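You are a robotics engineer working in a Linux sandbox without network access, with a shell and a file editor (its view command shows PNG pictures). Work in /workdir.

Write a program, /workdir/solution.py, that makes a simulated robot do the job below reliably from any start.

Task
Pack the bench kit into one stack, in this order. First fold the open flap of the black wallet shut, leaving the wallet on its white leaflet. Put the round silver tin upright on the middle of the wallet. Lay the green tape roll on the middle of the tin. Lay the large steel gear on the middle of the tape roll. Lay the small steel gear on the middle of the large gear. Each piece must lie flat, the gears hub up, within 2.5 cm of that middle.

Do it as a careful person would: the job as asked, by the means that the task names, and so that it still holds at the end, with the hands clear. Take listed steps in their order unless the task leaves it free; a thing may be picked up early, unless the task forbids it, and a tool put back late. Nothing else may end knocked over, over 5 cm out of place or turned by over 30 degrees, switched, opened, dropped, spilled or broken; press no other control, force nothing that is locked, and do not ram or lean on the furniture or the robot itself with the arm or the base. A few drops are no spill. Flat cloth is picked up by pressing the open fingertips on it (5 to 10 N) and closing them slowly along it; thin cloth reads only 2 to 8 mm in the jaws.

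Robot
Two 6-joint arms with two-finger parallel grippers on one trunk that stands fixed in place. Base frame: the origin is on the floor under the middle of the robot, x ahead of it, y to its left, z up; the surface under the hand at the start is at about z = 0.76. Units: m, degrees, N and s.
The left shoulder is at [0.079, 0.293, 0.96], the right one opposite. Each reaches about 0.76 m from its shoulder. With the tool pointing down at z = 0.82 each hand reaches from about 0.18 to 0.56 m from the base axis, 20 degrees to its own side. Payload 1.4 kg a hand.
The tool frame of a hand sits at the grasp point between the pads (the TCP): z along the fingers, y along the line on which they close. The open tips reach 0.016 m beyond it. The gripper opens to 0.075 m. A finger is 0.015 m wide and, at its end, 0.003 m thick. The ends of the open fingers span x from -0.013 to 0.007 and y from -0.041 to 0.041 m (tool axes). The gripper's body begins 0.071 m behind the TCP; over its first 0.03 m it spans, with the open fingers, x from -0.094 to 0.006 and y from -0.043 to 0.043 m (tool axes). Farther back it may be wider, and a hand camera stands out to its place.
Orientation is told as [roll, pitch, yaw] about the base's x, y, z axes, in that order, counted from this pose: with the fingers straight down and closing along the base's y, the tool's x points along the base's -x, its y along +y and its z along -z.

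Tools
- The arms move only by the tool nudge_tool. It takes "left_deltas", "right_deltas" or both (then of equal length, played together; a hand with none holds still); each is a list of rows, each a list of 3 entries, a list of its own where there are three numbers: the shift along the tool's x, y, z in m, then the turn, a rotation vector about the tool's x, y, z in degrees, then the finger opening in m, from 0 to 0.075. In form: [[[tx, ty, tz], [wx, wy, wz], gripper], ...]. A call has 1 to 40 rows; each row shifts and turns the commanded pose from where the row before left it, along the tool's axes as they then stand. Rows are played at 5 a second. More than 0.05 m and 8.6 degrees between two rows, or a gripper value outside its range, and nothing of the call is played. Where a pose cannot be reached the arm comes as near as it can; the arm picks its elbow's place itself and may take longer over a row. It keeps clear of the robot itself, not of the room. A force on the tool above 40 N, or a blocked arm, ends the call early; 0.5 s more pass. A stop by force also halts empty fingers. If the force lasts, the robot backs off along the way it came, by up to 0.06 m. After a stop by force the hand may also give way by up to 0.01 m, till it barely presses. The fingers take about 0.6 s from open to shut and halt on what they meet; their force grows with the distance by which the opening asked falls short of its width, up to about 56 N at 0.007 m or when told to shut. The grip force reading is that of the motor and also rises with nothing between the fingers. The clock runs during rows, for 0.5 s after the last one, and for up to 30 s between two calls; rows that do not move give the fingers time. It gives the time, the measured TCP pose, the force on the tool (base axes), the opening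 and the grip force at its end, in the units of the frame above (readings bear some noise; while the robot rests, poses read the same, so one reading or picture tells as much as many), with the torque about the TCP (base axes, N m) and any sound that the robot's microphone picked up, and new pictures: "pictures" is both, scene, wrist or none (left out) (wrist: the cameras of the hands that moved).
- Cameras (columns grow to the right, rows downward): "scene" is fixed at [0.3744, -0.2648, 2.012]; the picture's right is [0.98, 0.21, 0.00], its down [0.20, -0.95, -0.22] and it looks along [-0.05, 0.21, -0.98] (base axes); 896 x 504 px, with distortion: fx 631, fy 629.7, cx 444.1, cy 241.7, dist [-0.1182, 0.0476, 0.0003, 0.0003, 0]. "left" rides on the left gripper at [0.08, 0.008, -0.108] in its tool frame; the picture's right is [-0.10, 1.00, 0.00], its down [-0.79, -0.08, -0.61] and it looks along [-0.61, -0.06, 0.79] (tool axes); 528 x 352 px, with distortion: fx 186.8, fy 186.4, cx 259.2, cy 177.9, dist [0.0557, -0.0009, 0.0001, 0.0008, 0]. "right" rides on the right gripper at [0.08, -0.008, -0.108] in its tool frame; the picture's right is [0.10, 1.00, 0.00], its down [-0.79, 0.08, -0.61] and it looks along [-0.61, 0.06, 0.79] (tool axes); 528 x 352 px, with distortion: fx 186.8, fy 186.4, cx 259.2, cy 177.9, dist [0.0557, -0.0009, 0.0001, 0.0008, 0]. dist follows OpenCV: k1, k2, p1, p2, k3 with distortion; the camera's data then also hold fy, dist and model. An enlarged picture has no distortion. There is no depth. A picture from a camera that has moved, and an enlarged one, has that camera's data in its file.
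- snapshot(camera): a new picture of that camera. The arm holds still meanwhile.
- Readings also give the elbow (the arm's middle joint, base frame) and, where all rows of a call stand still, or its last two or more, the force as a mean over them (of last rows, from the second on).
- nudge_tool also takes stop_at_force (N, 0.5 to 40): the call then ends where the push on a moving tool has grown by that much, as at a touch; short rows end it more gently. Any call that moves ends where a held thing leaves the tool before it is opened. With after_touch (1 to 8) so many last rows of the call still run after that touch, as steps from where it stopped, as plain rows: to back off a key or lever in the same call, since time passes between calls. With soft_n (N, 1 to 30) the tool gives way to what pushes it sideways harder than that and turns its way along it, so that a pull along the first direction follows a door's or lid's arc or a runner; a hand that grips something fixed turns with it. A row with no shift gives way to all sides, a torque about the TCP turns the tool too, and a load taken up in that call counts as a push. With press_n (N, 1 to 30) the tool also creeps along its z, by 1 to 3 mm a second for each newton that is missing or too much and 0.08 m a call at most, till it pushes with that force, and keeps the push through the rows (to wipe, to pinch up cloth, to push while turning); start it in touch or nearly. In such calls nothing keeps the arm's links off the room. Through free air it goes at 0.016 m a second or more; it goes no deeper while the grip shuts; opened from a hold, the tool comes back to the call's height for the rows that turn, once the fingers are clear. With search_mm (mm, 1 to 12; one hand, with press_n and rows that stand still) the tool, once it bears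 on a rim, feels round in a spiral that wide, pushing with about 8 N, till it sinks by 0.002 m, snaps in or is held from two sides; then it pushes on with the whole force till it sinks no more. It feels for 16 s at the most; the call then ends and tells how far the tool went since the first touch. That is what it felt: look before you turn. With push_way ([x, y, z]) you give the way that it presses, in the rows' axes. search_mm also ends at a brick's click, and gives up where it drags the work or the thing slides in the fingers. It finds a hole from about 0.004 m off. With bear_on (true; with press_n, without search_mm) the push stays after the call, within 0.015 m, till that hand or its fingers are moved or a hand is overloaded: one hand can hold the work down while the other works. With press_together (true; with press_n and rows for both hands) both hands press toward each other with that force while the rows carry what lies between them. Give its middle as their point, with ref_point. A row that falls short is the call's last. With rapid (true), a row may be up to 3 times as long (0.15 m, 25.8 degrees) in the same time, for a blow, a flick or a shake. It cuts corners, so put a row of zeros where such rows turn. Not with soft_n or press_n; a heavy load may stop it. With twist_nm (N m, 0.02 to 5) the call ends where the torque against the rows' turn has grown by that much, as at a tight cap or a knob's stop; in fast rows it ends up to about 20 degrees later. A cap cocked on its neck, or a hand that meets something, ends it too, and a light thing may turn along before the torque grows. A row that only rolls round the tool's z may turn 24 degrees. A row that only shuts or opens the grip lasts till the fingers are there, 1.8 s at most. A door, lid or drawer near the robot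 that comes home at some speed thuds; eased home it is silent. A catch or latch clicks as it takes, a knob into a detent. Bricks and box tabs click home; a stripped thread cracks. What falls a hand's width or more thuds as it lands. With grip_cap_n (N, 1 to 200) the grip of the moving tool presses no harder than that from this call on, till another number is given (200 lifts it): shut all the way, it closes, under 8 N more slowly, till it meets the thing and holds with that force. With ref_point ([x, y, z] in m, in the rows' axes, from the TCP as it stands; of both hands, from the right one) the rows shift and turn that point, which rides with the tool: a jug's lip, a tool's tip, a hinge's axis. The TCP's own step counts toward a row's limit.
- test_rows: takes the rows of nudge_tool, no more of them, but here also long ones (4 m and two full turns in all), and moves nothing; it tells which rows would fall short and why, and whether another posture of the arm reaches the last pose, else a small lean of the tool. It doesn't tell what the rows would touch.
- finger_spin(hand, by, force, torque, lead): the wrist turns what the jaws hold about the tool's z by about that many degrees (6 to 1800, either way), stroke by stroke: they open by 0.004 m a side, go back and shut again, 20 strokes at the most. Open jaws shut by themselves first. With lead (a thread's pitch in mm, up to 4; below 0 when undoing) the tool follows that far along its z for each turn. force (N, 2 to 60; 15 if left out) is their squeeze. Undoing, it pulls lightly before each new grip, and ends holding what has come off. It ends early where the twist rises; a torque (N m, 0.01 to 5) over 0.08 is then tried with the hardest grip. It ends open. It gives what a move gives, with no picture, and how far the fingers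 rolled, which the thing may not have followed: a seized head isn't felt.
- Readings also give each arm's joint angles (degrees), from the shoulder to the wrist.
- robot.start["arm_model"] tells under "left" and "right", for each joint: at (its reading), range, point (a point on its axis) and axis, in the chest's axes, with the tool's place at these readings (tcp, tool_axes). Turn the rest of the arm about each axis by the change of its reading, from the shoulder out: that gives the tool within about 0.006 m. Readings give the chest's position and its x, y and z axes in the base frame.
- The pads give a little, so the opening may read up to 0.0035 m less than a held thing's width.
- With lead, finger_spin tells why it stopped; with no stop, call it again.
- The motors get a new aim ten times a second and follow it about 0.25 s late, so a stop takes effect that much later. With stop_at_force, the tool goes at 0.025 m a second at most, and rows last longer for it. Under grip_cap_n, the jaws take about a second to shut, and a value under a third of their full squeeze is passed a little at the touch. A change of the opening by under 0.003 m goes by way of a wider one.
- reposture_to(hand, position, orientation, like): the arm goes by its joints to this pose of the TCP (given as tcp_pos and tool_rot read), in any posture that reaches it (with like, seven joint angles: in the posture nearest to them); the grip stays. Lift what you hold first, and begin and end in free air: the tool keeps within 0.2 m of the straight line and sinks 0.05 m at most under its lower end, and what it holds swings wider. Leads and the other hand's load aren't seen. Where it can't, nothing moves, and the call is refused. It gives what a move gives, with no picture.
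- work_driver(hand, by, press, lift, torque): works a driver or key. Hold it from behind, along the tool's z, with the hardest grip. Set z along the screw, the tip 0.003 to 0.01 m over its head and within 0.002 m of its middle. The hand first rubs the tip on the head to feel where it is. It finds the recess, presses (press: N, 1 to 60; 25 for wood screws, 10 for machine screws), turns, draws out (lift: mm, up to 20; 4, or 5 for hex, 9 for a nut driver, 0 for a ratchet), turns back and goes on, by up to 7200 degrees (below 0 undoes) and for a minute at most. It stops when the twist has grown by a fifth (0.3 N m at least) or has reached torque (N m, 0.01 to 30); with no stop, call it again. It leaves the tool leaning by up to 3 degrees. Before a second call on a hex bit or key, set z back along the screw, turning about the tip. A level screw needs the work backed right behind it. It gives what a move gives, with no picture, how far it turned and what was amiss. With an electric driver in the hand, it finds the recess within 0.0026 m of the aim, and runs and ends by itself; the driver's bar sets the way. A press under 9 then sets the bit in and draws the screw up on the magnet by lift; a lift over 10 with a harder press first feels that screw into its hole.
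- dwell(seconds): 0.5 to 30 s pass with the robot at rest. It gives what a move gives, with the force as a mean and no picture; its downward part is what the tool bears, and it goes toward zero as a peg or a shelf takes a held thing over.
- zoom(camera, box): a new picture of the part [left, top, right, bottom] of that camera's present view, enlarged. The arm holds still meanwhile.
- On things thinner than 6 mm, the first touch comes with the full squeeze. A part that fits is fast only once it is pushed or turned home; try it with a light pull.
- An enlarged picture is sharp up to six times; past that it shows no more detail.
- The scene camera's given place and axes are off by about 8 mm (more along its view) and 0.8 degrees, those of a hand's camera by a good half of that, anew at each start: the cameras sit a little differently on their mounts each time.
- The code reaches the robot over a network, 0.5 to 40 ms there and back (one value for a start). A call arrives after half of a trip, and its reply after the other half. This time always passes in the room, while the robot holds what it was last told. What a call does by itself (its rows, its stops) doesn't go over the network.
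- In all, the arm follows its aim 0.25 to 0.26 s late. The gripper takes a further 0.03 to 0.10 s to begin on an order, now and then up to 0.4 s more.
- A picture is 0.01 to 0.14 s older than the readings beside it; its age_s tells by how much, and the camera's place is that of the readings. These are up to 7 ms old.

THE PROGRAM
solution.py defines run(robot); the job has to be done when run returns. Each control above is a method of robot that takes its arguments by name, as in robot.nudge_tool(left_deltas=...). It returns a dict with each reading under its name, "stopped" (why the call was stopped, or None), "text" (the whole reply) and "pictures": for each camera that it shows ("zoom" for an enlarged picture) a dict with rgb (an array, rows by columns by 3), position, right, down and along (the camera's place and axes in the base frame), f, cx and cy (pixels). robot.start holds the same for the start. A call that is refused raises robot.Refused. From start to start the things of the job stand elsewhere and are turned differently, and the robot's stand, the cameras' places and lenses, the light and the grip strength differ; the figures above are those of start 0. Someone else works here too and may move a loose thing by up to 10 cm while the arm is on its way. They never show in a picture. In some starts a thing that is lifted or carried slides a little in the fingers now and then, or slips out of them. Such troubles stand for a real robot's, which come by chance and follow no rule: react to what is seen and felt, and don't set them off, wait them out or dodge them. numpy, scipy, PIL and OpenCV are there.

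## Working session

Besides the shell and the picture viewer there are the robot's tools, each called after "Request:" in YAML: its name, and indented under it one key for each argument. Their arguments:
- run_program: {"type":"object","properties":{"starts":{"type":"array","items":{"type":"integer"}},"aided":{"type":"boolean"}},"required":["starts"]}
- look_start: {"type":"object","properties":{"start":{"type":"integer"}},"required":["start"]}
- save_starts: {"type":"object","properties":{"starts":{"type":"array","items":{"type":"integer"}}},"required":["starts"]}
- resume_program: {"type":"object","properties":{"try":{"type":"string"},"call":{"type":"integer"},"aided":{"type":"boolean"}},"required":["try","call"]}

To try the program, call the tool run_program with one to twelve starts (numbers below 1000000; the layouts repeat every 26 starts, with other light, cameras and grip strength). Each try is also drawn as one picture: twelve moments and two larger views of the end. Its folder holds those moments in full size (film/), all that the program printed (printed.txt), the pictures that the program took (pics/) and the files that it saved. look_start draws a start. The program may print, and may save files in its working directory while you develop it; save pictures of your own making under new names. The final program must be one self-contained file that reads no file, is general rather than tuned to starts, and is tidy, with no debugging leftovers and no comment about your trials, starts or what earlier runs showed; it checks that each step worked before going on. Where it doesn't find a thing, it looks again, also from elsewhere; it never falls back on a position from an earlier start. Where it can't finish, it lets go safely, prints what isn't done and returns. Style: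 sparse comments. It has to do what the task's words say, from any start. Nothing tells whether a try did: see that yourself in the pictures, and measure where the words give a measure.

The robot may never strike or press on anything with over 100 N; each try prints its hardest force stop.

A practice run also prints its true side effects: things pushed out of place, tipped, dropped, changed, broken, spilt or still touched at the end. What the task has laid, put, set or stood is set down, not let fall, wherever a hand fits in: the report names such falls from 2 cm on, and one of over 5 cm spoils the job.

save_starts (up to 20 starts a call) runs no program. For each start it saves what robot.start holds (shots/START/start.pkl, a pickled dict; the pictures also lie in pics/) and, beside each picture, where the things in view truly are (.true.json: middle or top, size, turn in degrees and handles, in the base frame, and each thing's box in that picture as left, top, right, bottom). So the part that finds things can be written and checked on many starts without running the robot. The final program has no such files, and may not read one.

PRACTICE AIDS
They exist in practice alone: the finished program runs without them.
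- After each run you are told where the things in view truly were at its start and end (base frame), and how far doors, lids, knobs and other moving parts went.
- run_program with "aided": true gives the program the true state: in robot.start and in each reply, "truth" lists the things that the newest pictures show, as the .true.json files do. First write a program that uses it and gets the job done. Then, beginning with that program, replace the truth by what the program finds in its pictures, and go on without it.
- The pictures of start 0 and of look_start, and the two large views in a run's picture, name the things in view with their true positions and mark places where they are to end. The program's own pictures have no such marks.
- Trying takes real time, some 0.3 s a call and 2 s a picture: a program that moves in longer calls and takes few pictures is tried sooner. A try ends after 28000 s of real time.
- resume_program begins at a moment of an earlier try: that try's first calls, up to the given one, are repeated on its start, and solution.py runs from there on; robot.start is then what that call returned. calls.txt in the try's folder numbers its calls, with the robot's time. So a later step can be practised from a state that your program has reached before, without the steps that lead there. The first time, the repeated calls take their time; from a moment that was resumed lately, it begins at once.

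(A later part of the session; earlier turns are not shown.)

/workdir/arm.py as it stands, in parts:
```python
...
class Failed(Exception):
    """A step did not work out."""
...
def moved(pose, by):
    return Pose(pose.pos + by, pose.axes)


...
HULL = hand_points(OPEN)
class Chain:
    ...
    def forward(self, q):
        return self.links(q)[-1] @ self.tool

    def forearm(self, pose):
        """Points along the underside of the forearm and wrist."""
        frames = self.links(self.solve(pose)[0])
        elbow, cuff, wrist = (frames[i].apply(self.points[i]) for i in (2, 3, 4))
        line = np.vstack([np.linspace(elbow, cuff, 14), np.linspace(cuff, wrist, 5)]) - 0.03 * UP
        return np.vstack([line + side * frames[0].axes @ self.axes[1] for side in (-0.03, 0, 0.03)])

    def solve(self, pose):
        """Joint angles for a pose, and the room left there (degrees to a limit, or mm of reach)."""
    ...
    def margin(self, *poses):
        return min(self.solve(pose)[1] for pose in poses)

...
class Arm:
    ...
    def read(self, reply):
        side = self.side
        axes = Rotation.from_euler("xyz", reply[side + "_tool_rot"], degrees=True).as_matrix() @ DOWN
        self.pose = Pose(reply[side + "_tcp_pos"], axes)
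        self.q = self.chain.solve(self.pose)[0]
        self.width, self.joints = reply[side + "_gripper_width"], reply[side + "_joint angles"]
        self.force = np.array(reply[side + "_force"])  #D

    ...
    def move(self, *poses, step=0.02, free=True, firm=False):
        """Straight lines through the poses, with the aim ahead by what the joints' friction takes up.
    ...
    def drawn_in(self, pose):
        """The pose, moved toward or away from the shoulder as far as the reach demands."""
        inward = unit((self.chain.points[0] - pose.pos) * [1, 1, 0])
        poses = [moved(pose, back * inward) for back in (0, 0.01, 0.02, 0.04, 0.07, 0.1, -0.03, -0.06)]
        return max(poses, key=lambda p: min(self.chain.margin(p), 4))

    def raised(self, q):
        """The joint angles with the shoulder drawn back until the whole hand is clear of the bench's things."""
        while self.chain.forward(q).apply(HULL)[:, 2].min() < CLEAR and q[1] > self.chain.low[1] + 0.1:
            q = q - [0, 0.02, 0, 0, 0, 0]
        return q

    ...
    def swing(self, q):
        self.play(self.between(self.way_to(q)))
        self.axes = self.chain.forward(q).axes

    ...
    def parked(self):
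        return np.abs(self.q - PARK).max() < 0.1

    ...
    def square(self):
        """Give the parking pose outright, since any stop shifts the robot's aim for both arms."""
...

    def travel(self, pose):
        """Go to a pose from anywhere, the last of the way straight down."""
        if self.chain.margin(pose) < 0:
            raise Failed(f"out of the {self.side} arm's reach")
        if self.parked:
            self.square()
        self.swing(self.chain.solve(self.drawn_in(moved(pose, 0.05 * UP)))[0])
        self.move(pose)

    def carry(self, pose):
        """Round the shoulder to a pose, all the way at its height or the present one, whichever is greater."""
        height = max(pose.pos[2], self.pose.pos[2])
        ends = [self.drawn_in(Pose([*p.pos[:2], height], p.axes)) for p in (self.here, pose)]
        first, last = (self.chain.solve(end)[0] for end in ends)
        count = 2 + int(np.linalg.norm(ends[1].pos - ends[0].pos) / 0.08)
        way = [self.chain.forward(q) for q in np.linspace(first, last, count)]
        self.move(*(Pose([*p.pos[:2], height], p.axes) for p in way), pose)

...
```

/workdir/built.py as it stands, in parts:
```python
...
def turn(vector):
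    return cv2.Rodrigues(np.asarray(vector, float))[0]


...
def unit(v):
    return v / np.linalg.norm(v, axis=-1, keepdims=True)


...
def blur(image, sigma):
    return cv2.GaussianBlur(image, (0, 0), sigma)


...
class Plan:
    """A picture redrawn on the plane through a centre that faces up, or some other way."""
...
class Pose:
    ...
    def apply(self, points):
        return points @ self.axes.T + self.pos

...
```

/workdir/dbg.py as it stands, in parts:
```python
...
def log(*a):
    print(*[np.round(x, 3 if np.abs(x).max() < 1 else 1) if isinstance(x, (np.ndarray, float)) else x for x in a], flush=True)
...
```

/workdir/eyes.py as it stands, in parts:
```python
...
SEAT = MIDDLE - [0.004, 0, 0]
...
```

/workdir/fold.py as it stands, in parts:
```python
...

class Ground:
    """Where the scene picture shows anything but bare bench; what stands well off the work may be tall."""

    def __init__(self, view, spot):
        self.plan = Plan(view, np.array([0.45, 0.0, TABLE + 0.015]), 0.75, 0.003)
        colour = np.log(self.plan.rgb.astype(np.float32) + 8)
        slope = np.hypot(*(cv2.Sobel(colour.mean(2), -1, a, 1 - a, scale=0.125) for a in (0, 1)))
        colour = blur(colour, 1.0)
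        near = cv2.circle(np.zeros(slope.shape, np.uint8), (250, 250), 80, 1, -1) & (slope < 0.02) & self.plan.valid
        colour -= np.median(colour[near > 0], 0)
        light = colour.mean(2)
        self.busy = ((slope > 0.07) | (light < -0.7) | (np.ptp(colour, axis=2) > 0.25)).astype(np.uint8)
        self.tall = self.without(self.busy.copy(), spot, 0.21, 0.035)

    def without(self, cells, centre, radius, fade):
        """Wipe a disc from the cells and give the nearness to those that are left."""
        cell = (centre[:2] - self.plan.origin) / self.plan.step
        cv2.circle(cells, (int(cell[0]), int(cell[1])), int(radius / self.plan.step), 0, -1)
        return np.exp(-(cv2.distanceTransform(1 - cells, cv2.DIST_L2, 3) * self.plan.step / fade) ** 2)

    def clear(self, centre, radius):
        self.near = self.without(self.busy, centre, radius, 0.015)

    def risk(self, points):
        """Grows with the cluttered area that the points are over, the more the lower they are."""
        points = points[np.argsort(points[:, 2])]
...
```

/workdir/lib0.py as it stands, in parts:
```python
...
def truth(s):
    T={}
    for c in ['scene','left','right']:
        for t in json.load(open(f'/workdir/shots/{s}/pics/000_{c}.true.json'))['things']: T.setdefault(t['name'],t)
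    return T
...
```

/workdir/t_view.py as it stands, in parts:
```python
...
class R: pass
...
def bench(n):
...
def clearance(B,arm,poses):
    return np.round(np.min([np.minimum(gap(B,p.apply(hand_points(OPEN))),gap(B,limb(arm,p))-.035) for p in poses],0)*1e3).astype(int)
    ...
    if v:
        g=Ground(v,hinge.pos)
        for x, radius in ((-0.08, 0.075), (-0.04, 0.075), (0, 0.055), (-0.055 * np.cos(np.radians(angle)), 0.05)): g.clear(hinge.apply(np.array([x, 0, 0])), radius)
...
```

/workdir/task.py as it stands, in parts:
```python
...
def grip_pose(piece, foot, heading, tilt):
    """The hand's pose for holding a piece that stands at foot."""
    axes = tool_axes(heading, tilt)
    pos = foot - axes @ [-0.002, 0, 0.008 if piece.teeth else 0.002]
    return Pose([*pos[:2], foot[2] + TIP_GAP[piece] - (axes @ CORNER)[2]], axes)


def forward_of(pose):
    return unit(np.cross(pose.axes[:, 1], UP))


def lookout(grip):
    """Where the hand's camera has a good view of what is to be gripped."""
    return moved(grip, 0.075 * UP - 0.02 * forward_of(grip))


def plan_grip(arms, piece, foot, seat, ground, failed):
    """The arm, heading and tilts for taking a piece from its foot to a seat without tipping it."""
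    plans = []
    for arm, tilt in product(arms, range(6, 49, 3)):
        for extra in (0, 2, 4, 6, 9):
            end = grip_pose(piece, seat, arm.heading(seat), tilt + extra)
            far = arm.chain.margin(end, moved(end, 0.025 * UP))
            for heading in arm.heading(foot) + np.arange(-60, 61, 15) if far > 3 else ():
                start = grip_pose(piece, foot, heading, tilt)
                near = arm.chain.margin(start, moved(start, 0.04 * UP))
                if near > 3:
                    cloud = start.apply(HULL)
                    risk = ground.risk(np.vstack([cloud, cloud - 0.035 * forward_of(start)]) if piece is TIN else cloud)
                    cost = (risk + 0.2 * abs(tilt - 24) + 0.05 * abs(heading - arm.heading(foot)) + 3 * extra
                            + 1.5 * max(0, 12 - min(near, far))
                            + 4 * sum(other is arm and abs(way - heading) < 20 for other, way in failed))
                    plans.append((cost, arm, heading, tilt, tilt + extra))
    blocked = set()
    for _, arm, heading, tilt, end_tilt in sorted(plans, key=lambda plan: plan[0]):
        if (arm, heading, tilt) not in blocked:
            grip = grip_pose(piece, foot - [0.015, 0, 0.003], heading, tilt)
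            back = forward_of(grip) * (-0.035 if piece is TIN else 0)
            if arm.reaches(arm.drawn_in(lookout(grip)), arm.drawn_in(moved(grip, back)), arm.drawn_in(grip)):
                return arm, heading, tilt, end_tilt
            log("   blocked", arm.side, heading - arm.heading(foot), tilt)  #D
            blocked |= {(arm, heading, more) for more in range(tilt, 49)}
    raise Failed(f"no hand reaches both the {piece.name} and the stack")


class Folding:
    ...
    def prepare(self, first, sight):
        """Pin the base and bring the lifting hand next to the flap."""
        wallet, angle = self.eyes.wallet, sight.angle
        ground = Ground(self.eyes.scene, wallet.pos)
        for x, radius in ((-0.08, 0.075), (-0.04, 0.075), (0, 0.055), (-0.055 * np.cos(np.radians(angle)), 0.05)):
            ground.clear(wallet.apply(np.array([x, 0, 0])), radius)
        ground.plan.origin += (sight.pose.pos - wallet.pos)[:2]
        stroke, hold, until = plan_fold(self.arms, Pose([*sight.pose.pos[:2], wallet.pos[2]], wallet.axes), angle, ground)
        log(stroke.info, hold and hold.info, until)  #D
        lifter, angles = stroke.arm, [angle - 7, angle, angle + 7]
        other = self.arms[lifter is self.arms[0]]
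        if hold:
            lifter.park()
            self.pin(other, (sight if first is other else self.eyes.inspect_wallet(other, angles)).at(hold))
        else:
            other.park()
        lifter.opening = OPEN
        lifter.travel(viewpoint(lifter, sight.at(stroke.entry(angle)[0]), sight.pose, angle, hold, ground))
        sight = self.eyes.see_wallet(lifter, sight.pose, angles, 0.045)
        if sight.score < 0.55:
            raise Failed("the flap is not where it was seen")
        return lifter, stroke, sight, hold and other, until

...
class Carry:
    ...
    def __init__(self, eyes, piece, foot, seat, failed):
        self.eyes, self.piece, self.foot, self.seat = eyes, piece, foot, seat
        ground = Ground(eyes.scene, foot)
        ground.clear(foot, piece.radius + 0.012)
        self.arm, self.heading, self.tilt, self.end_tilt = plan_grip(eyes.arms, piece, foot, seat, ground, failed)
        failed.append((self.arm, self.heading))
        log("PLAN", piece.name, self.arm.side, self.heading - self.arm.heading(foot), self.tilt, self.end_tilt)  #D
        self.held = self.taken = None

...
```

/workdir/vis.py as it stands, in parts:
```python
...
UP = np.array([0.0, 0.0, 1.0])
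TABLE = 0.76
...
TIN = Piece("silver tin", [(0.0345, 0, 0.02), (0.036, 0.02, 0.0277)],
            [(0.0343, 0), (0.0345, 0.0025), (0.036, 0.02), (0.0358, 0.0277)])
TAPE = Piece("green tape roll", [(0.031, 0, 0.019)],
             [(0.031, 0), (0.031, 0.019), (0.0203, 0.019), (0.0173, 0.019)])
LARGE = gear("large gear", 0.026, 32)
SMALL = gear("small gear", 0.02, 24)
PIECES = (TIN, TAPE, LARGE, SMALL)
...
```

View /workdir/m.png

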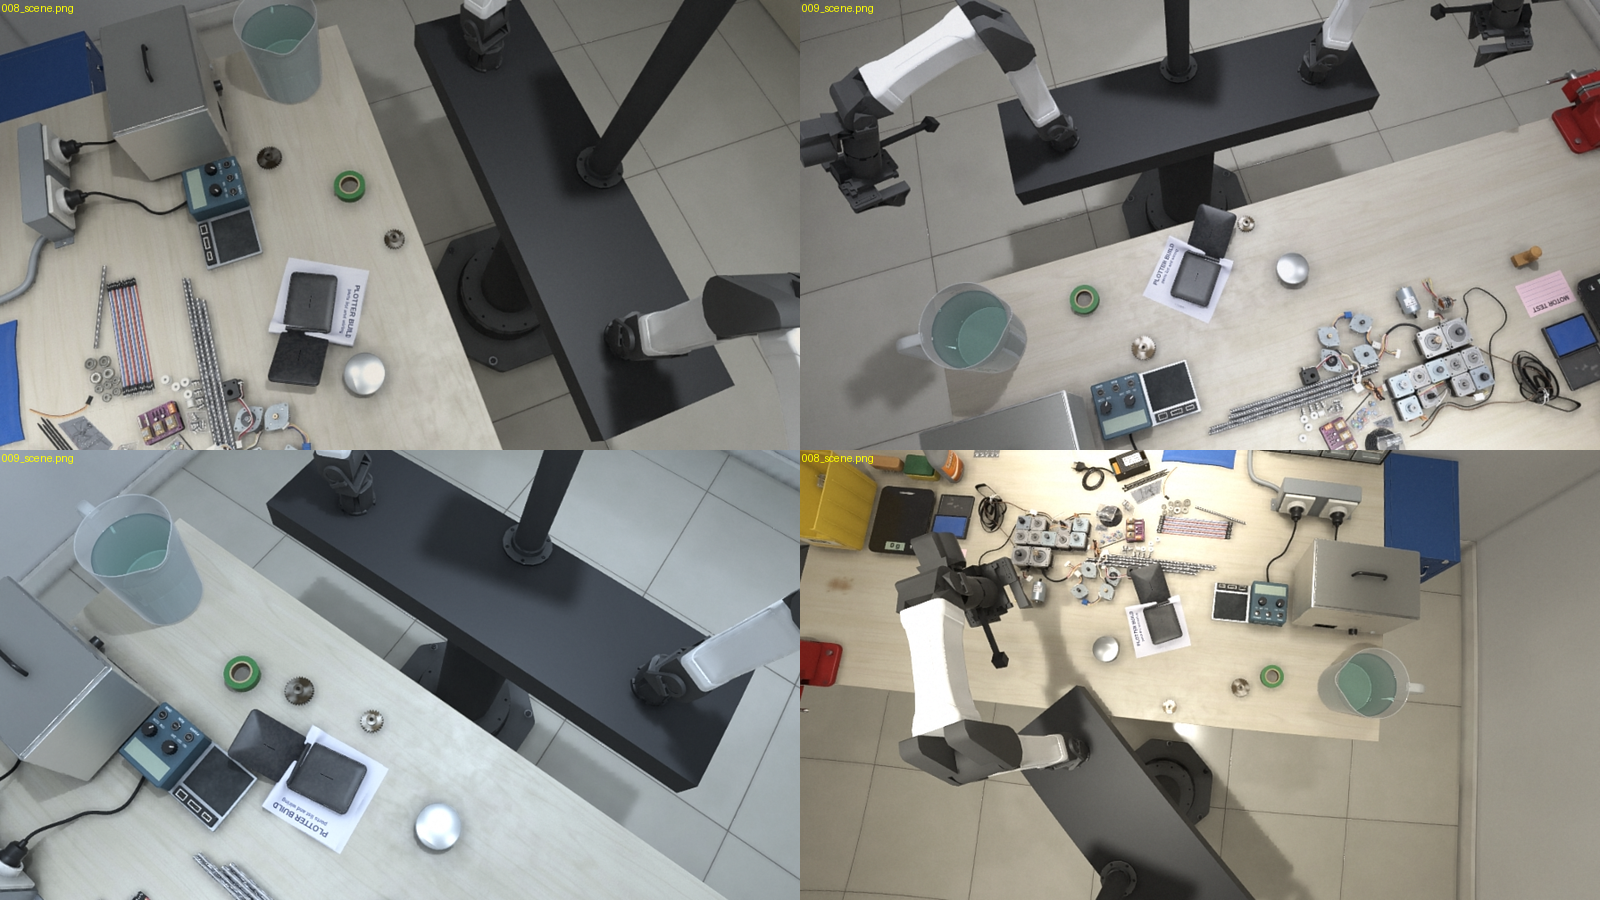

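```bash
cd /workdir && cp arm.py old/arm_ctx8.py; cp task.py old/task_ctx8.py; cp fold.py old/fold_ctx8.py; cp eyes.py old/eyes_ctx8.py
python3 - <<'EOF'
import re
s=open('fold.py').read()
a=s.index('class Ground:'); b=s.index('    def without(')
s=s[:a]+'''class Ground:
    """Where the scene picture shows anything but bare bench; what is bulky or well off the work may be tall."""

    def __init__(self, view, wallet, spot):
        self.plan = Plan(view, np.array([0.45, 0.0, TABLE + 0.015]), 0.75, 0.003)
        sharp = np.log(self.plan.rgb.astype(np.float32) + 8)
        colour = blur(sharp, 1.0)
        slope, soft = (np.hypot(*(cv2.Sobel(image.mean(2), -1, a, 1 - a, scale=0.125) for a in (0, 1)))
                       for image in (sharp, colour))
        x, y = np.meshgrid(*(self.plan.origin[:, None] + self.plan.step * np.arange(len(slope))))
        colour -= np.median(colour[(np.hypot(x - 0.45, y) < 0.24) & (slope < 0.02) & self.plan.valid], 0)
        self.busy = ((slope > 0.07) | (colour.mean(2) < -0.7) | (np.ptp(colour, axis=2) > 0.25)).astype(np.uint8)
        faint = self.busy | (soft > 0.028) | (blur(colour[..., 2] - colour[..., 0], 1.5) > 0.085)
        bulky = cv2.morphologyEx(faint, cv2.MORPH_OPEN, cv2.getStructuringElement(cv2.MORPH_ELLIPSE, (23, 23)))
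        bulky[(x < 0.28) | (np.hypot(x, y) < 0.38)] = 0
        self.tall = np.maximum(self.without(self.busy.copy(), spot, 0.21, 0.035), self.without(bulky, wallet, 0.21, 0.035))

'''+s[b:]
open('fold.py','w').write(s)

s=open('task.py').read()
s=s.replace("Ground(self.eyes.scene, wallet.pos)","Ground(self.eyes.scene, wallet.pos, wallet.pos)").replace("Ground(eyes.scene, foot)","Ground(eyes.scene, eyes.wallet.pos, foot)")
a=s.index('    plans = []\n    for arm, tilt in product(arms, range(6, 49, 3))'); b=s.index('    blocked = set()')
s=s[:a]+'''    plans = []
    for arm, tilt in product(arms, range(6, 49, 3)):
        ends = {extra: grip_pose(piece, seat, arm.heading(seat), tilt + extra) for extra in (0, 2, 4, 6, 9)}
        rooms = {extra: arm.chain.margin(end, moved(end, 0.025 * UP)) for extra, end in ends.items()}
        for turned in range(-60, 61, 15) if max(rooms.values()) > 3 else ():
            heading = arm.heading(foot) + turned
            start = grip_pose(piece, foot, heading, tilt)
            near = arm.chain.margin(start, moved(start, 0.04 * UP))
            if near > 3:
                cloud = [start.apply(HULL), arm.chain.forearm(start)]
                cloud += [cloud[0] - 0.035 * forward_of(start)] * (piece is TIN)
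                outward = turned * arm.chain.points[0][1] < 0
                cost = (ground.risk(np.vstack(cloud)) + 0.2 * abs(tilt - 24) + abs(turned) * (0.3 if outward else 0.1)
                        + 3 * sum(other is arm and abs(way - heading) < 10 for other, way in failed))
                plans += [(cost + 3 * extra + 1.5 * max(0, 12 - min(near, far)), arm, heading, tilt, tilt + extra)
                          for extra, far in rooms.items() if far > 3]
'''+s[b:]
open('task.py','w').write(s)

s=open('arm.py').read()
a=s.index('    def travel('); b=s.index('    def carry(')
s=s[:a]+'''    def travel(self, pose):
        """Go to a pose from anywhere; the way down is made in short steps, to notice a touch."""
        if self.chain.margin(pose) < 0:
            raise Failed(f"out of the {self.side} arm's reach")
        if self.parked:
            self.square()
        above = self.chain.solve(self.drawn_in(moved(pose, 0.05 * UP)))[0]
        high = self.raised(above)
        self.swing(high)
        count = 1 + int((self.pose.pos[2] - pose.pos[2] - 0.05) / 0.035)
        for stop in [self.chain.forward(q) for q in np.linspace(high, above, max(count, 0) + 1)[1:]] + [pose]:
            self.move(stop, step=0.025)
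            if np.linalg.norm(stop.pos - self.pose.pos) > 0.018:
                raise Failed(f"something is in the way of the {self.side} arm")

'''+s[b:]
open('arm.py','w').write(s)
s=open('t_view.py').read().replace("Ground(v,hinge.pos)","Ground(v,hinge.pos,hinge.pos)")
open('t_view.py','w').write(s)
EOF
cat > t_grip.py <<'EOF'
from t_view import *
import task
from task import *
task.log=lambda *a:None
NAMES={TIN:'grease tin',TAPE:'insulating tape',LARGE:'large spur',SMALL:'small spur'}
Arm.reaches=lambda *a:True
rng=np.random.default_rng(0)
for n in [int(a) for a in sys.argv[1:]] or range(26):
    r=R();r.start=start(n);T=truth(n);arms=[Arm(r,'left'),Arm(r,'right')]
    y=np.radians(T['wallet']['yaw']);hinge=Pose(T['wallet flap']['pivot'],turn(y*UP))
    B=bench(n); v=parked(n)
    if not v or n==24: continue
    out=[]; h=0
    for p in PIECES:
        t=next(T[k] for k in T if k.startswith(NAMES[p][:10])); foot=np.r_[t['centre'][:2],TABLE]
        seat=hinge.apply(SEAT)+h*UP; h+=p.height
        feet=[foot]
        if p in (TAPE,LARGE):
            d=unit((B.pos-foot)*[1,1,0]); f=foot+0.1*d
            if np.linalg.norm((f-B.pos)[:2])>0.12: feet.append(f)
        for i,f in enumerate(feet):
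            g=Ground(v,hinge.pos,f); g.clear(foot,p.radius+.012); g.clear(f,p.radius+.012)
            try: arm,heading,tilt,end=plan_grip(arms,p,f,seat,g,[])
            except Failed: out.append('NONE'); continue
            pose=grip_pose(p,f,heading,tilt); c=clearance(B,arm,[pose,arm.drawn_in(lookout(pose))])
            out.append('%s%s%+d/%d/%d%s'%('*'*i,arm.side[0],round(heading-arm.heading(f)),tilt,end,c if c.min()<50 else ''))
    print(n,*out,sep='  ')
EOF
time python3 t_grip.py
```

```text
0  r+0/30/30  r+0/24/24  *r+0/24/24  r+0/42/42  *r+0/33/33  r+0/27/27
1  l+15/48/48  l+15/48/48  *l-15/48/48  r-15/48/52  *r+0/48/52  l+0/48/48
2  l+0/21/21  r+0/21/21  *l+45/24/24  r+0/24/24  *r+0/24/24  r+0/24/24
3  l+0/42/42  l+0/42/42  *r+0/36/36  r+0/48/48  *r+0/36/36[ 5 61]  l+0/42/42
4  l+0/27/27  r-15/24/24[ 40 138]  *r-45/24/24[ 0 95]  r-15/42/42  *r+0/33/33[66 49]  l+0/27/27
5  r+0/36/36  r+0/27/27  *r-45/27/27  r+0/27/27  *r+0/27/27  r-15/27/27
6  l+0/24/24  l+0/24/24[33 69]  *l-15/39/39[ 0 86]  l+0/24/24  *l+15/21/21[13 92]  l+30/24/24
7  l+0/39/39  r+0/33/33  *r+0/33/33  r-60/36/36  *r+0/33/33  r+0/36/36
8  l+15/27/27  r+0/24/24  *r+0/24/24[ 44 120]  r-15/24/24  *r+0/24/24  r-15/36/36
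9  r+0/36/36  r+0/36/36  *r-30/36/36  r+0/36/36  *r+0/36/36  r-30/36/36
11  l+0/24/24  r+30/30/30  *r+0/30/30  r+0/45/45[31 43]  *r-15/39/39[ 0 53]  r-15/30/30
12  l+45/24/24  r+0/24/24  *l+0/24/24  r+0/48/48[33 42]  *r+0/24/24[-18  35]  l+0/24/24
16  r+0/39/39  r+0/33/33  *l+0/27/27  l+0/36/36  *r+0/36/36[  5 110]  l+0/27/27
17  l+0/27/27  l+15/30/30  *l+0/30/30  l+15/45/45  *r+0/48/48[  6 130]  l+0/30/30
20  l+0/33/33  r+0/45/45  *r+0/45/45  r+0/48/48[75 47]  *r+0/45/45[ 0 82]  l+30/36/36
22  r+0/30/30  r+0/24/24  *r+0/24/24[ 0 71]  l+0/27/27  *r+0/24/24  r+0/24/24
real	0m19.139s
user	0m18.805s
sys	0m0.623s
```

```bash
cd /workdir && python3 - <<'EOF'
s=open('fold.py').read()
s=s.replace("self.tall = np.maximum(self.without(self.busy.copy(), spot, 0.21, 0.035), self.without(bulky, wallet, 0.21, 0.035))","self.tall = self.without(self.busy.copy(), spot, 0.21, 0.035) + 1.5 * self.without(bulky, wallet, 0.23, 0.035)")
open('fold.py','w').write(s)
EOF
python3 t_grip.py > a.txt & python3 t_view.py 0 1 2 3 4 5 6 7 8 9 11 12 16 17 20 21 22 23 > b.txt; wait; cat a.txt; cat b.txt
```

```text
0  r+0/30/30  r+0/24/24  *r+0/24/24  r+0/42/42  *r+0/33/33  r+0/27/27
1  l+15/48/48  l+15/48/48  *l-15/48/48  r-15/48/52  *r+0/48/52  l+0/48/48
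2  l+0/21/21  r+0/21/21  *l+45/24/24  r+0/24/24  *r+0/24/24  r+0/24/24
3  l+15/48/48  l+0/42/42  *r+0/36/36  r+0/48/48  *r+0/36/36[ 5 61]  l+0/42/42
4  l+0/27/27  r-15/24/24[ 40 138]  *r-45/33/33[  0 101]  r-15/45/45  *r+0/39/39  l+0/27/27
5  r+0/36/36  r+0/27/27  *r-45/27/27  r+0/27/27  *r+0/27/27  r-15/27/27
6  l+0/24/24  l+0/24/24[33 69]  *l-15/39/39[ 0 86]  l+0/24/24  *l+15/21/21[13 92]  l+30/24/24
7  l+0/39/39  r+0/33/33  *r+0/33/33  r-60/36/36  *r+0/33/33  r+0/36/36
8  l+15/27/27  r+0/24/24  *r+0/24/24[ 44 120]  r-15/24/24  *r+0/24/24  r-15/36/36
9  r+0/36/36  r+0/36/36  *r-30/36/36  r+0/36/36  *r+0/36/36  r-30/36/36
11  l+0/24/24  r+30/30/30  *r+0/30/30  r+0/48/48[30 49]  *r-30/48/48[ 0 57]  r-15/30/30
12  l+45/24/24  r+0/24/24  *l+0/24/24  r+0/48/48[33 42]  *r-60/30/30[ 0 28]  l+0/24/24
16  r+0/39/39  r+0/33/33  *l+0/27/27  l+0/36/36  *r-60/36/36[ 8 73]  l+0/27/27
17  l+0/27/27  l+15/30/30  *l+0/30/30  l+15/45/45  *r+0/48/48[  6 130]  l+0/30/30
20  l+0/33/33  r+0/45/45  *r+0/45/45  r+0/48/48[75 47]  *r+0/45/45[ 0 82]  l+30/36/36
22  r+0/30/30  r+0/24/24  *r-45/45/45[ 0 72]  l+0/27/27  *r+0/24/24  r+0/24/24
0 g left -20 62 70 -0.022 0.16 50 50 32 17.6 (15, 28, -45, 0, 39) 60.0 viewpoint 4.26 [-81. -27. 105.] [-11.   4.   0.]
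      gaps stroke [511 429] view [494 446] hold [235 207] 7.4
1 g right -10 62 -70 0.022 0.39 43 39 27 31.9 (0, 40, 45, 0, 14) 60.0 viewpoint 3.79 [-168.   41.   56.] [22.  8. -0.]
      gaps stroke [178 125] view [223 261] hold [450 368] 5.0
2 g right 0 69 -70 0.022 0.38 43 30 29 32.1 (0, 28, 45, 0.018, 60) 60.0 viewpoint 3.98 [-134.   21.  146.] [-0. -0. 40.]
      gaps stroke [112  83] view [175 205] hold [416 347] 5.5
3 g right 20 69 90 0.022 0.44 41 13 30 32.2 (0, 40, 45, 0.018, 23) 60.0 viewpoint 4.34 [-41.  17. 114.] [0. 0. 0.]
      gaps stroke [97 31] view [96 91] hold [410 321] 5.5
4 g left -40 54 90 0.022 0.44 37 34 28 20.8 (45, 15, -90, 0, 39) 60.0 viewpoint 4.41 [ -1.  20. 113.] [0. 0. 0.]
      gaps stroke [433 439] view [486 491] hold [259 199] 13.5
5 g right 20 54 -45 0.031 0.94 28 18 25 26.7 (-45, 40, -45, 0, 26) 75.0 viewpoint 3.98 [-183.  -61.   67.] [ 8.  8. -0.]
      gaps stroke [178 109] view [153 129] hold [369 320] 1.5
6 g left -60 46 57 -0.031 0.64 46 32 30 27.8 None 150.0 viewpoint 4.16 [-151.   14.  114.] [-10.   6.   0.]
      gaps stroke [506 398] view [614 538] hold None 2.3
7 g left -10 69 70 -0.022 0.27 46 47 29 29.1 (0, 28, -45, 0, 27) 60.0 viewpoint 3.84 [-72. -46.  48.] [-18.  15.  40.]
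      gaps stroke [506 426] view [466 398] hold [241 202] 4.0
8 g right 10 62 -70 0.022 0.25 46 29 32 12.2 (-15, 28, 90, 0, 52) 60.0 viewpoint 4.13 [-103.   31.  126.] [ 0. -0. 40.]
      gaps stroke [42 75] view [115 207] hold [342 275] 6.7
9 g right 30 54 -45 -0.022 0.17 32 21 36 4.8 (0, 40, -90, 0, 28) 60.0 viewpoint 4.24 [-92.   4.  33.] [ 8.  8. -0.]
      gaps stroke [172 107] view [199 140] hold [366 287] 4.2
11 g left 0 54 57 -0.031 0.63 44 55 31 17.5 (30, 28, -90, 0, 24) 60.0 viewpoint 4.07 [-74. -50.  44.] [-7.  9. 40.]
      gaps stroke [495 441] view [462 414] hold [211 187] 5.0
12 g right 0 62 -57 0.031 0.63 41 42 33 23.4 (-15, 28, -90, 0, 16) 60.0 viewpoint 3.68 [-179.  -18.   86.] [19. 12. -0.]
      gaps stroke [107  71] view [126 183] hold [328 306] 4.7
16 g right -20 46 -57 0.031 1.0 23 38 27 22.9 (0, 28, 45, 0, 49) 75.0 viewpoint 3.93 [-181.   48.  116.] [19. 12. -0.]
      gaps stroke [173  86] view [207 202] hold [407 324] 4.7
17 g left -30 69 45 -0.031 1.23 15 12 8 65.7 (15, 40, -90, -0.018, 38) 60.0 viewpoint 3.83 [-64.  77.  62.] [-10.  21.  40.]
      gaps stroke [495 369] view [540 454] hold [222 217] 1.0
20 g right 0 62 -45 0.031 1.24 23 10 22 41.1 (0, 40, 45, 0, 65) 75.0 viewpoint 3.76 [-188.  -18.   98.] [16. 16.  0.]
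      gaps stroke [159 124] view [225 156] hold [399 324] 1.3
21  left -20 75 57 -0.022 0.4 43 11 25 0.0 (15, 40, 90, 0, 17) 60.0 viewpoint 3.83 [-107.    8.   51.] [-14.  19.  40.]
      gaps stroke [490 369] view [479 405] hold [246 174] 1.3
22 g right 50 46 -70 0.022 0.29 50 44 30 22.9 (-15, 40, -90, 0, 12) 60.0 viewpoint 4.46 [-45. -19. 109.] [0. 0. 0.]
      gaps stroke [81 55] view [125  84] hold [361 328] 7.1
23  left -40 69 70 -0.022 0.43 42 15 28 0.0 (-15, 28, 90, 0, 52) 60.0 viewpoint 3.85 [-124.  116.   59.] [-20.  12.  20.]
      gaps stroke [458 361] view [572 515] hold [286 266] 1.9
```

Request:
run_program:
  starts: [1,9,10,11,12,13]

```text
start 1: the program ran to its end; ended at 633 s after 427 calls; force stops 0; side effects: none; picture: runs/034_start1/film.png
truly, at the start (base frame, m): wallet flap middle [0.674, -0.088, 0.791], turned to 150.3 degrees (shut 0.0, open 175.0); grease tin middle [0.53, 0.15, 0.773], turned -90.0 degrees; wallet middle [0.659, 0.015, 0.767], turned -82.0 degrees; insulating tape middle [0.453, -0.033, 0.769], turned 153.0 degrees; grease tin lid middle [0.53, 0.15, 0.784], turned -90.0 degrees; large spur gear middle [0.569, -0.21, 0.768], turned -129.0 degrees; small spur gear middle [0.451, 0.182, 0.768], turned 157.0 degrees; measuring jug middle [0.49, -0.53, 0.858], turned -90.0 degrees; motor lead middle [0.667, 0.206, 0.766]; five-way motor plug middle [0.662, 0.234, 0.764], turned -13.0 degrees; pinion middle [0.693, 0.171, 0.79], turned to -0.0 degrees (shut 0.0, open 360.0); hollow-ended pulley middle [0.688, 0.249, 0.79], turned to 0.0 degrees (shut 0.0, open 360.0); brass-pinion round stepper motor middle [0.692, 0.173, 0.771], turned -146.0 degrees; ferrite-lead round stepper motor middle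 [0.69, 0.249, 0.77], turned -91.0 degrees; parts leaflet middle [0.674, 0.02, 0.762], its own corners [[0.591, 0.092, 0.76], [0.591, 0.08, 0.761], [0.744, 0.091, 0.772], [0.747, 0.102, 0.76]], 52% lying open; brushed motor middle [0.674, 0.369, 0.779], turned 91.0 degrees
truly, at the end (base frame, m): wallet flap middle [0.664, 0.016, 0.775], turned to -0.0 degrees (shut 0.0, open 175.0); grease tin middle [0.664, 0.024, 0.793], turned -96.0 degrees; wallet middle [0.664, 0.015, 0.766], turned -85.0 degrees; insulating tape middle [0.667, 0.024, 0.817], turned 169.0 degrees; grease tin lid middle [0.664, 0.024, 0.804], turned -96.0 degrees; large spur gear middle [0.575, -0.202, 0.768], turned -130.0 degrees; small spur gear middle [0.451, 0.182, 0.768], turned 157.0 degrees; tester power key middle [0.664, -0.25, 0.814], slid to -0.0 (shut 0.0, open 0.002); tester run key middle [0.664, -0.281, 0.814], slid to -0.0 (shut 0.0, open 0.002); tester speed dial middle [0.695, -0.26, 0.821], turned to 0.0 degrees (shut 0.0, open 120.0); tester ohm key middle [0.664, -0.312, 0.814], slid to -0.0 (shut 0.0, open 0.002); stepper tester middle [0.7, -0.23, 0.786], turned -90.0 degrees; tester direction knob middle [0.695, -0.308, 0.821], turned to 0.0 degrees (shut 0.0, open 60.0); parts leaflet middle [0.678, 0.011, 0.764], its own corners [[0.598, 0.073, 0.76], [0.598, 0.078, 0.761], [0.753, 0.084, 0.767], [0.754, 0.079, 0.76]], 44% lying open; measuring jug middle [0.49, -0.53, 0.858], turned -90.0 degrees; stepper tester cord middle [0.854, -0.309, 0.777]
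truly, parts that move: wallet flap turns from 0 (shut) to 175 (open) degrees: 150.3 at the start, -0 to 151.2 on the way, -0 at the end; pinion turns from 0 (shut) to 360 (open) degrees: -0 at the start, -0 to -0 on the way, -0 at the end; hollow-ended pulley turns from 0 (shut) to 360 (open) degrees: 0 at the start, 0 to 0 on the way, 0 at the end; tester power key slides from 0 (shut) to 2 (open) mm: -0 at the start, -0 to -0 on the way, -0 at the end; tester speed dial turns from 0 (shut) to 120 (open) degrees: 0 at the start, 0 to 0 on the way, 0 at the end; tester run key slides from 0 (shut) to 2 (open) mm: -0 at the start, -0 to -0 on the way, -0 at the end; tester ohm key slides from 0 (shut) to 2 (open) mm: -0 at the start, -0 to -0 on the way, -0 at the end; tester direction knob turns from 0 (shut) to 60 (open) degrees: 0 at the start, 0 to 0 on the way, 0 at the end

start 9: the program ran to its end; ended at 353 s after 235 calls; force stops 0; side effects: none; picture: runs/034_start9/film.png
truly, at the start (base frame, m): wallet flap middle [0.655, -0.16, 0.813], turned to 125.6 degrees (shut 0.0, open 175.0); grease tin middle [0.48, 0.1, 0.773], turned -90.0 degrees; wallet middle [0.627, -0.075, 0.766], turned -71.0 degrees; insulating tape middle [0.419, -0.073, 0.769], turned 20.0 degrees; grease tin lid middle [0.48, 0.1, 0.784], turned -90.0 degrees; large spur gear middle [0.504, -0.22, 0.768], turned -103.0 degrees; small spur gear middle [0.329, -0.01, 0.768], turned -76.0 degrees; tester power key middle [0.614, -0.3, 0.814], slid to -0.0 (shut 0.0, open 0.002); tester run key middle [0.614, -0.331, 0.814], slid to -0.0 (shut 0.0, open 0.002); tester ohm key middle [0.614, -0.362, 0.814], slid to -0.0 (shut 0.0, open 0.002); tester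 speed dial middle [0.645, -0.31, 0.821], turned to 0.0 degrees (shut 0.0, open 120.0); tester direction knob middle [0.645, -0.358, 0.821], turned to 0.0 degrees (shut 0.0, open 60.0); stepper tester middle [0.65, -0.28, 0.786], turned -90.0 degrees; parts leaflet middle [0.64, -0.072, 0.763], its own corners [[0.543, -0.023, 0.76], [0.551, -0.023, 0.76], [0.703, 0.012, 0.761], [0.693, 0.021, 0.76]], 50% lying open; motor lead middle [0.617, 0.156, 0.766]; pinion middle [0.643, 0.121, 0.79], turned to -0.0 degrees (shut 0.0, open 360.0)
truly, at the end (base frame, m): wallet flap middle [0.637, -0.061, 0.775], turned to -0.0 degrees (shut 0.0, open 175.0); wallet middle [0.637, -0.061, 0.765], turned -77.0 degrees; insulating tape middle [0.624, -0.066, 0.817], turned 11.0 degrees; grease tin lid middle [0.626, -0.064, 0.803], turned -109.0 degrees; large spur gear middle [0.624, -0.065, 0.834], turned -90.0 degrees; small spur gear middle [0.624, -0.065, 0.85], turned -85.0 degrees; measuring jug middle [0.44, -0.58, 0.858], turned -90.0 degrees; vice screw bar middle [0.225, 0.99, 0.806], turned to 0.0 degrees (shut 0.0, open 200.0); vice jaw middle [0.3, 0.99, 0.83], slid to 0.0 (shut 0.0, open 0.08)
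truly, parts that move: wallet flap turns from 0 (shut) to 175 (open) degrees: 125.6 at the start, -0 to 130.9 on the way, -0 at the end; tester power key slides from 0 (shut) to 2 (open) mm: -0 at the start, -0 to -0 on the way, -0 at the end; tester run key slides from 0 (shut) to 2 (open) mm: -0 at the start, -0 to -0 on the way, -0 at the end; tester ohm key slides from 0 (shut) to 2 (open) mm: -0 at the start, -0 to -0 on the way, -0 at the end; tester speed dial turns from 0 (shut) to 120 (open) degrees: 0 at the start, 0 to 0 on the way, 0 at the end; tester direction knob turns from 0 (shut) to 60 (open) degrees: 0 at the start, 0 to 0 on the way, 0 at the end; pinion turns from 0 (shut) to 360 (open) degrees: -0 at the start, -0 to -0 on the way, -0 at the end; vice screw bar turns from 0 (shut) to 200 (open) degrees: 0 at the start, 0 to 0 on the way, 0 at the end

start 10: the program ran to its end; ended at 483 s after 304 calls; force stops 0; side effects: none; picture: runs/034_start10/film.png
truly, at the start (base frame, m): wallet flap middle [0.442, -0.062, 0.791], turned to 150.0 degrees (shut 0.0, open 175.0); grease tin middle [0.43, 0.15, 0.773], turned -90.0 degrees; wallet middle [0.543, -0.04, 0.767], turned -168.0 degrees; insulating tape middle [0.306, -0.289, 0.769], turned -149.0 degrees; grease tin lid middle [0.43, 0.15, 0.784], turned -90.0 degrees; large spur gear middle [0.445, -0.148, 0.768], turned 169.0 degrees; small spur gear middle [0.399, 0.063, 0.768], turned 25.0 degrees; tester power key middle [0.564, -0.25, 0.814], slid to -0.0 (shut 0.0, open 0.002); tester run key middle [0.564, -0.281, 0.814], slid to -0.0 (shut 0.0, open 0.002); tester ohm key middle [0.564, -0.312, 0.814], slid to -0.0 (shut 0.0, open 0.002); tester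 speed dial middle [0.595, -0.26, 0.821], turned to 0.0 degrees (shut 0.0, open 120.0); tester direction knob middle [0.595, -0.308, 0.821], turned to 0.0 degrees (shut 0.0, open 60.0); measuring jug middle [0.39, -0.53, 0.858], turned -90.0 degrees; stepper tester middle [0.6, -0.23, 0.786], turned -90.0 degrees; parts leaflet middle [0.549, -0.054, 0.762], its own corners [[0.615, 0.033, 0.76], [0.603, 0.033, 0.761], [0.626, -0.12, 0.765], [0.636, -0.122, 0.76]], 52% lying open; motor lead middle [0.567, 0.206, 0.766]
truly, at the end (base frame, m): wallet flap middle [0.559, -0.04, 0.775], turned to -0.0 degrees (shut 0.0, open 175.0); grease tin middle [0.541, -0.062, 0.792], turned -112.0 degrees; wallet middle [0.559, -0.04, 0.765], turned -167.0 degrees; insulating tape middle [0.306, -0.289, 0.769], turned -149.0 degrees; grease tin lid middle [0.542, -0.062, 0.803], turned -112.0 degrees; large spur gear middle [0.445, -0.148, 0.768], turned 169.0 degrees; small spur gear middle [0.399, 0.063, 0.768], turned 25.0 degrees; parts leaflet middle [0.557, -0.054, 0.763], its own corners [[0.606, 0.036, 0.76], [0.618, 0.032, 0.763], [0.638, -0.121, 0.775], [0.635, -0.118, 0.76]], 45% lying open; tester power key middle [0.564, -0.25, 0.814], slid to -0.0 (shut 0.0, open 0.002); tester speed dial middle [0.595, -0.26, 0.821], turned to 0.0 degrees (shut 0.0, open 120.0); tester run key middle [0.564, -0.281, 0.814], slid to -0.0 (shut 0.0, open 0.002); stepper tester middle [0.6, -0.23, 0.786], turned -90.0 degrees; tester ohm key middle [0.564, -0.312, 0.814], slid to -0.0 (shut 0.0, open 0.002); end-stop lever middle [0.639, 0.091, 0.777], turned to -0.0 degrees (shut 0.0, open 8.0); tester direction knob middle [0.595, -0.308, 0.821], turned to 0.0 degrees (shut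 0.0, open 60.0); thin guide rod middle [0.697, 0.039, 0.764], turned -91.0 degrees
truly, parts that move: wallet flap turns from 0 (shut) to 175 (open) degrees: 150 at the start, -0 to 150 on the way, -0 at the end; tester power key slides from 0 (shut) to 2 (open) mm: -0 at the start, -0 to -0 on the way, -0 at the end; tester run key slides from 0 (shut) to 2 (open) mm: -0 at the start, -0 to -0 on the way, -0 at the end; tester ohm key slides from 0 (shut) to 2 (open) mm: -0 at the start, -0 to -0 on the way, -0 at the end; tester speed dial turns from 0 (shut) to 120 (open) degrees: 0 at the start, 0 to 0 on the way, 0 at the end; tester direction knob turns from 0 (shut) to 60 (open) degrees: 0 at the start, 0 to 0 on the way, 0 at the end; pinion turns from 0 (shut) to 360 (open) degrees: -0 at the start, -0 to -0 on the way, -0 at the end; pinion turns from 0 (shut) to 360 (open) degrees: -0 at the start, -0 to -0 on the way, -0 at the end

start 11: the program ran to its end; ended at 336 s after 228 calls; force stops 0; side effects: none; picture: runs/034_start11/film.png
truly, at the start (base frame, m): wallet flap middle [0.578, 0.138, 0.792], turned to 149.2 degrees (shut 0.0, open 175.0); grease tin middle [0.48, 0.2, 0.773], turned -90.0 degrees; wallet middle [0.535, 0.044, 0.767], turned 66.0 degrees; insulating tape middle [0.397, -0.158, 0.769], turned -66.0 degrees; grease tin lid middle [0.48, 0.2, 0.784], turned -90.0 degrees; large spur gear middle [0.534, -0.279, 0.768], turned 7.0 degrees; small spur gear middle [0.349, -0.025, 0.768], turned -86.0 degrees; tester power key middle [0.614, -0.2, 0.814], slid to -0.0 (shut 0.0, open 0.002); tester run key middle [0.614, -0.231, 0.814], slid to -0.0 (shut 0.0, open 0.002); tester ohm key middle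 [0.614, -0.262, 0.814], slid to -0.0 (shut 0.0, open 0.002); tester speed dial middle [0.645, -0.21, 0.821], turned to 0.0 degrees (shut 0.0, open 120.0); tester direction knob middle [0.645, -0.258, 0.821], turned to 0.0 degrees (shut 0.0, open 60.0); measuring jug middle [0.44, -0.48, 0.858], turned -90.0 degrees; parts leaflet middle [0.52, 0.048, 0.762], its own corners [[0.551, -0.057, 0.76], [0.557, -0.047, 0.761], [0.421, 0.026, 0.763], [0.414, 0.018, 0.76]], 52% lying open; stepper tester middle [0.65, -0.18, 0.786], turned -90.0 degrees; ultrasonic bath timer knob middle [0.595, -0.474, 0.792], turned to 0.0 degrees (shut 0.0, open 270.0)
truly, at the end (base frame, m): wallet flap middle [0.538, 0.039, 0.775], turned to -0.0 degrees (shut 0.0, open 175.0); grease tin middle [0.53, 0.035, 0.793], turned -110.0 degrees; wallet middle [0.538, 0.039, 0.765], turned 65.0 degrees; insulating tape middle [0.531, 0.036, 0.817], turned -57.0 degrees; grease tin lid middle [0.53, 0.035, 0.803], turned -110.0 degrees; large spur gear middle [0.531, 0.036, 0.834], turned 36.0 degrees; small spur gear middle [0.529, 0.035, 0.85], turned -114.0 degrees; measuring jug middle [0.44, -0.48, 0.858], turned -90.0 degrees
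truly, parts that move: wallet flap turns from 0 (shut) to 175 (open) degrees: 149.2 at the start, -0 to 151.6 on the way, -0 at the end; tester power key slides from 0 (shut) to 2 (open) mm: -0 at the start, -0 to -0 on the way, -0 at the end; tester run key slides from 0 (shut) to 2 (open) mm: -0 at the start, -0 to -0 on the way, -0 at the end; tester ohm key slides from 0 (shut) to 2 (open) mm: -0 at the start, -0 to -0 on the way, -0 at the end; tester speed dial turns from 0 (shut) to 120 (open) degrees: 0 at the start, 0 to 0 on the way, 0 at the end; tester direction knob turns from 0 (shut) to 60 (open) degrees: 0 at the start, 0 to 0 on the way, 0 at the end; ultrasonic bath timer knob turns from 0 (shut) to 270 (open) degrees: 0 at the start, 0 to 0 on the way, 0 at the end; pinion turns from 0 (shut) to 360 (open) degrees: -0 at the start, -0 to -0 on the way, -0 at the end

start 12: the program ran to its end; ended at 351 s after 235 calls; force stops 0; side effects: none; picture: runs/034_start12/film.png
truly, at the start (base frame, m): wallet flap middle [0.551, -0.061, 0.792], turned to 149.2 degrees (shut 0.0, open 175.0); grease tin middle [0.43, 0.2, 0.773], turned -90.0 degrees; wallet middle [0.476, 0.01, 0.767], turned -43.0 degrees; insulating tape middle [0.309, -0.055, 0.769], turned -5.0 degrees; grease tin lid middle [0.43, 0.2, 0.784], turned -90.0 degrees; large spur gear middle [0.49, -0.277, 0.768], turned -141.0 degrees; small spur gear middle [0.34, 0.207, 0.768], turned -162.0 degrees; tester power key middle [0.564, -0.2, 0.814], slid to -0.0 (shut 0.0, open 0.002); tester run key middle [0.564, -0.231, 0.814], slid to -0.0 (shut 0.0, open 0.002); tester ohm key middle [0.564, -0.262, 0.814], slid to -0.0 (shut 0.0, open 0.002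); tester speed dial middle [0.595, -0.21, 0.821], turned to 0.0 degrees (shut 0.0, open 120.0); tester direction knob middle [0.595, -0.258, 0.821], turned to 0.0 degrees (shut 0.0, open 60.0); measuring jug middle [0.39, -0.48, 0.858], turned -90.0 degrees; stepper tester middle [0.6, -0.18, 0.786], turned -90.0 degrees; parts leaflet middle [0.484, 0.023, 0.762], its own corners [[0.375, 0.028, 0.76], [0.382, 0.018, 0.761], [0.496, 0.124, 0.763], [0.49, 0.133, 0.76]], 52% lying open; pinion middle [0.593, 0.221, 0.79], turned to -0.0 degrees (shut 0.0, open 360.0)
truly, at the end (base frame, m): wallet flap middle [0.484, 0.002, 0.775], turned to -0.0 degrees (shut 0.0, open 175.0); grease tin middle [0.481, 0.008, 0.792], turned -112.0 degrees; wallet middle [0.484, 0.002, 0.765], turned -50.0 degrees; insulating tape middle [0.482, 0.008, 0.817], turned -14.0 degrees; grease tin lid middle [0.481, 0.008, 0.803], turned -112.0 degrees; large spur gear middle [0.479, 0.008, 0.834], turned -108.0 degrees; small spur gear middle [0.478, 0.009, 0.85], turned -177.0 degrees; measuring jug middle [0.39, -0.48, 0.858], turned -90.0 degrees; ultrasonic bath timer knob middle [0.545, -0.474, 0.792], turned to 0.0 degrees (shut 0.0, open 270.0)
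truly, parts that move: wallet flap turns from 0 (shut) to 175 (open) degrees: 149.2 at the start, -0 to 149.2 on the way, -0 at the end; tester power key slides from 0 (shut) to 2 (open) mm: -0 at the start, -0 to -0 on the way, -0 at the end; tester run key slides from 0 (shut) to 2 (open) mm: -0 at the start, -0 to -0 on the way, -0 at the end; tester ohm key slides from 0 (shut) to 2 (open) mm: -0 at the start, -0 to -0 on the way, -0 at the end; tester speed dial turns from 0 (shut) to 120 (open) degrees: 0 at the start, 0 to 0 on the way, 0 at the end; tester direction knob turns from 0 (shut) to 60 (open) degrees: 0 at the start, 0 to 0 on the way, 0 at the end; pinion turns from 0 (shut) to 360 (open) degrees: -0 at the start, -0 to -0 on the way, -0 at the end; ultrasonic bath timer knob turns from 0 (shut) to 270 (open) degrees: 0 at the start, 0 to 0 on the way, 0 at the end

start 13: the program ran to its end; ended at 366 s after 185 calls; force stops 1, the hardest at 40 N; side effects: wallet was pushed out of place; booklet was pushed out of place; picture: runs/034_start13/film.png
truly, at the start (base frame, m): wallet flap middle [0.545, 0.074, 0.791], turned to 150.2 degrees (shut 0.0, open 175.0); grease tin middle [0.43, 0.1, 0.773], turned -90.0 degrees; wallet middle [0.549, -0.03, 0.767], turned 92.0 degrees; insulating tape middle [0.497, -0.258, 0.769], turned -9.0 degrees; grease tin lid middle [0.43, 0.1, 0.784], turned -90.0 degrees; large spur gear middle [0.456, -0.368, 0.768], turned -77.0 degrees; small spur gear middle [0.434, -0.09, 0.768], turned 29.0 degrees; phase wire middle [0.567, 0.39, 0.765]; phase wire middle [0.567, 0.385, 0.766]; phase wire middle [0.567, 0.38, 0.767]; rubber stamp middle [0.57, 0.63, 0.794], turned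 -90.0 degrees; tester power key middle [0.564, -0.3, 0.814], slid to -0.0 (shut 0.0, open 0.002); tester run key middle [0.564, -0.331, 0.814], slid to -0.0 (shut 0.0, open 0.002); motor bell middle [0.606, 0.4, 0.774], turned to 0.1 degrees (shut 0.0, open 360.0); brushless motor middle [0.605, 0.382, 0.775], turned 177.0 degrees; brushed motor middle [0.574, 0.319, 0.779], turned 91.0 degrees
truly, at the end (base frame, m): wallet flap middle [0.578, -0.03, 0.824], turned to 92.5 degrees (shut 0.0, open 175.0); grease tin middle [0.43, 0.1, 0.773], turned -90.0 degrees; wallet middle [0.587, -0.09, 0.765], turned 99.0 degrees; insulating tape middle [0.497, -0.258, 0.769], turned -9.0 degrees; grease tin lid middle [0.43, 0.1, 0.784], turned -90.0 degrees; large spur gear middle [0.456, -0.368, 0.768], turned -77.0 degrees; small spur gear middle [0.434, -0.09, 0.768], turned 29.0 degrees; parts leaflet middle [0.569, -0.089, 0.763], its own corners [[0.647, -0.158, 0.76], [0.652, -0.154, 0.76], [0.496, -0.161, 0.761], [0.491, -0.162, 0.76]], 47% lying open; tester power key middle [0.564, -0.3, 0.814], slid to -0.0 (shut 0.0, open 0.002); tester speed dial middle [0.595, -0.31, 0.821], turned to 0.0 degrees (shut 0.0, open 120.0); tester run key middle [0.564, -0.331, 0.814], slid to -0.0 (shut 0.0, open 0.002); tester ohm key middle [0.564, -0.362, 0.814], slid to -0.0 (shut 0.0, open 0.002); stepper tester middle [0.6, -0.28, 0.786], turned -90.0 degrees; tester direction knob middle [0.595, -0.358, 0.821], turned to 0.0 degrees (shut 0.0, open 60.0); end-stop lever middle [0.639, 0.041, 0.777], turned to -0.0 degrees (shut 0.0, open 8.0); end-stop block middle [0.654, 0.054, 0.773], turned -90.0 degrees
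truly, parts that move: wallet flap turns from 0 (shut) to 175 (open) degrees: 150.2 at the start, 86.9 to 150.2 on the way, 92.5 at the end; tester power key slides from 0 (shut) to 2 (open) mm: -0 at the start, -0 to -0 on the way, -0 at the end; tester run key slides from 0 (shut) to 2 (open) mm: -0 at the start, -0 to -0 on the way, -0 at the end; motor bell turns from 0 (shut) to 360 (open) degrees: 0.1 at the start, 0.1 to 0.1 on the way, 0.1 at the end; ultrasonic bath timer knob turns from 0 (shut) to 270 (open) degrees: 0 at the start, 0 to 0 on the way, 0 at the end; vice jaw slides from 0 (shut) to 80 (open) mm: 0 at the start, 0 to 0 on the way, 0 at the end; vice screw bar turns from 0 (shut) to 200 (open) degrees: 0 at the start, 0 to 0 on the way, 0 at the end; pinion turns from 0 (shut) to 360 (open) degrees: -0 at the start, -0 to -0 on the way, -0 at the end
```

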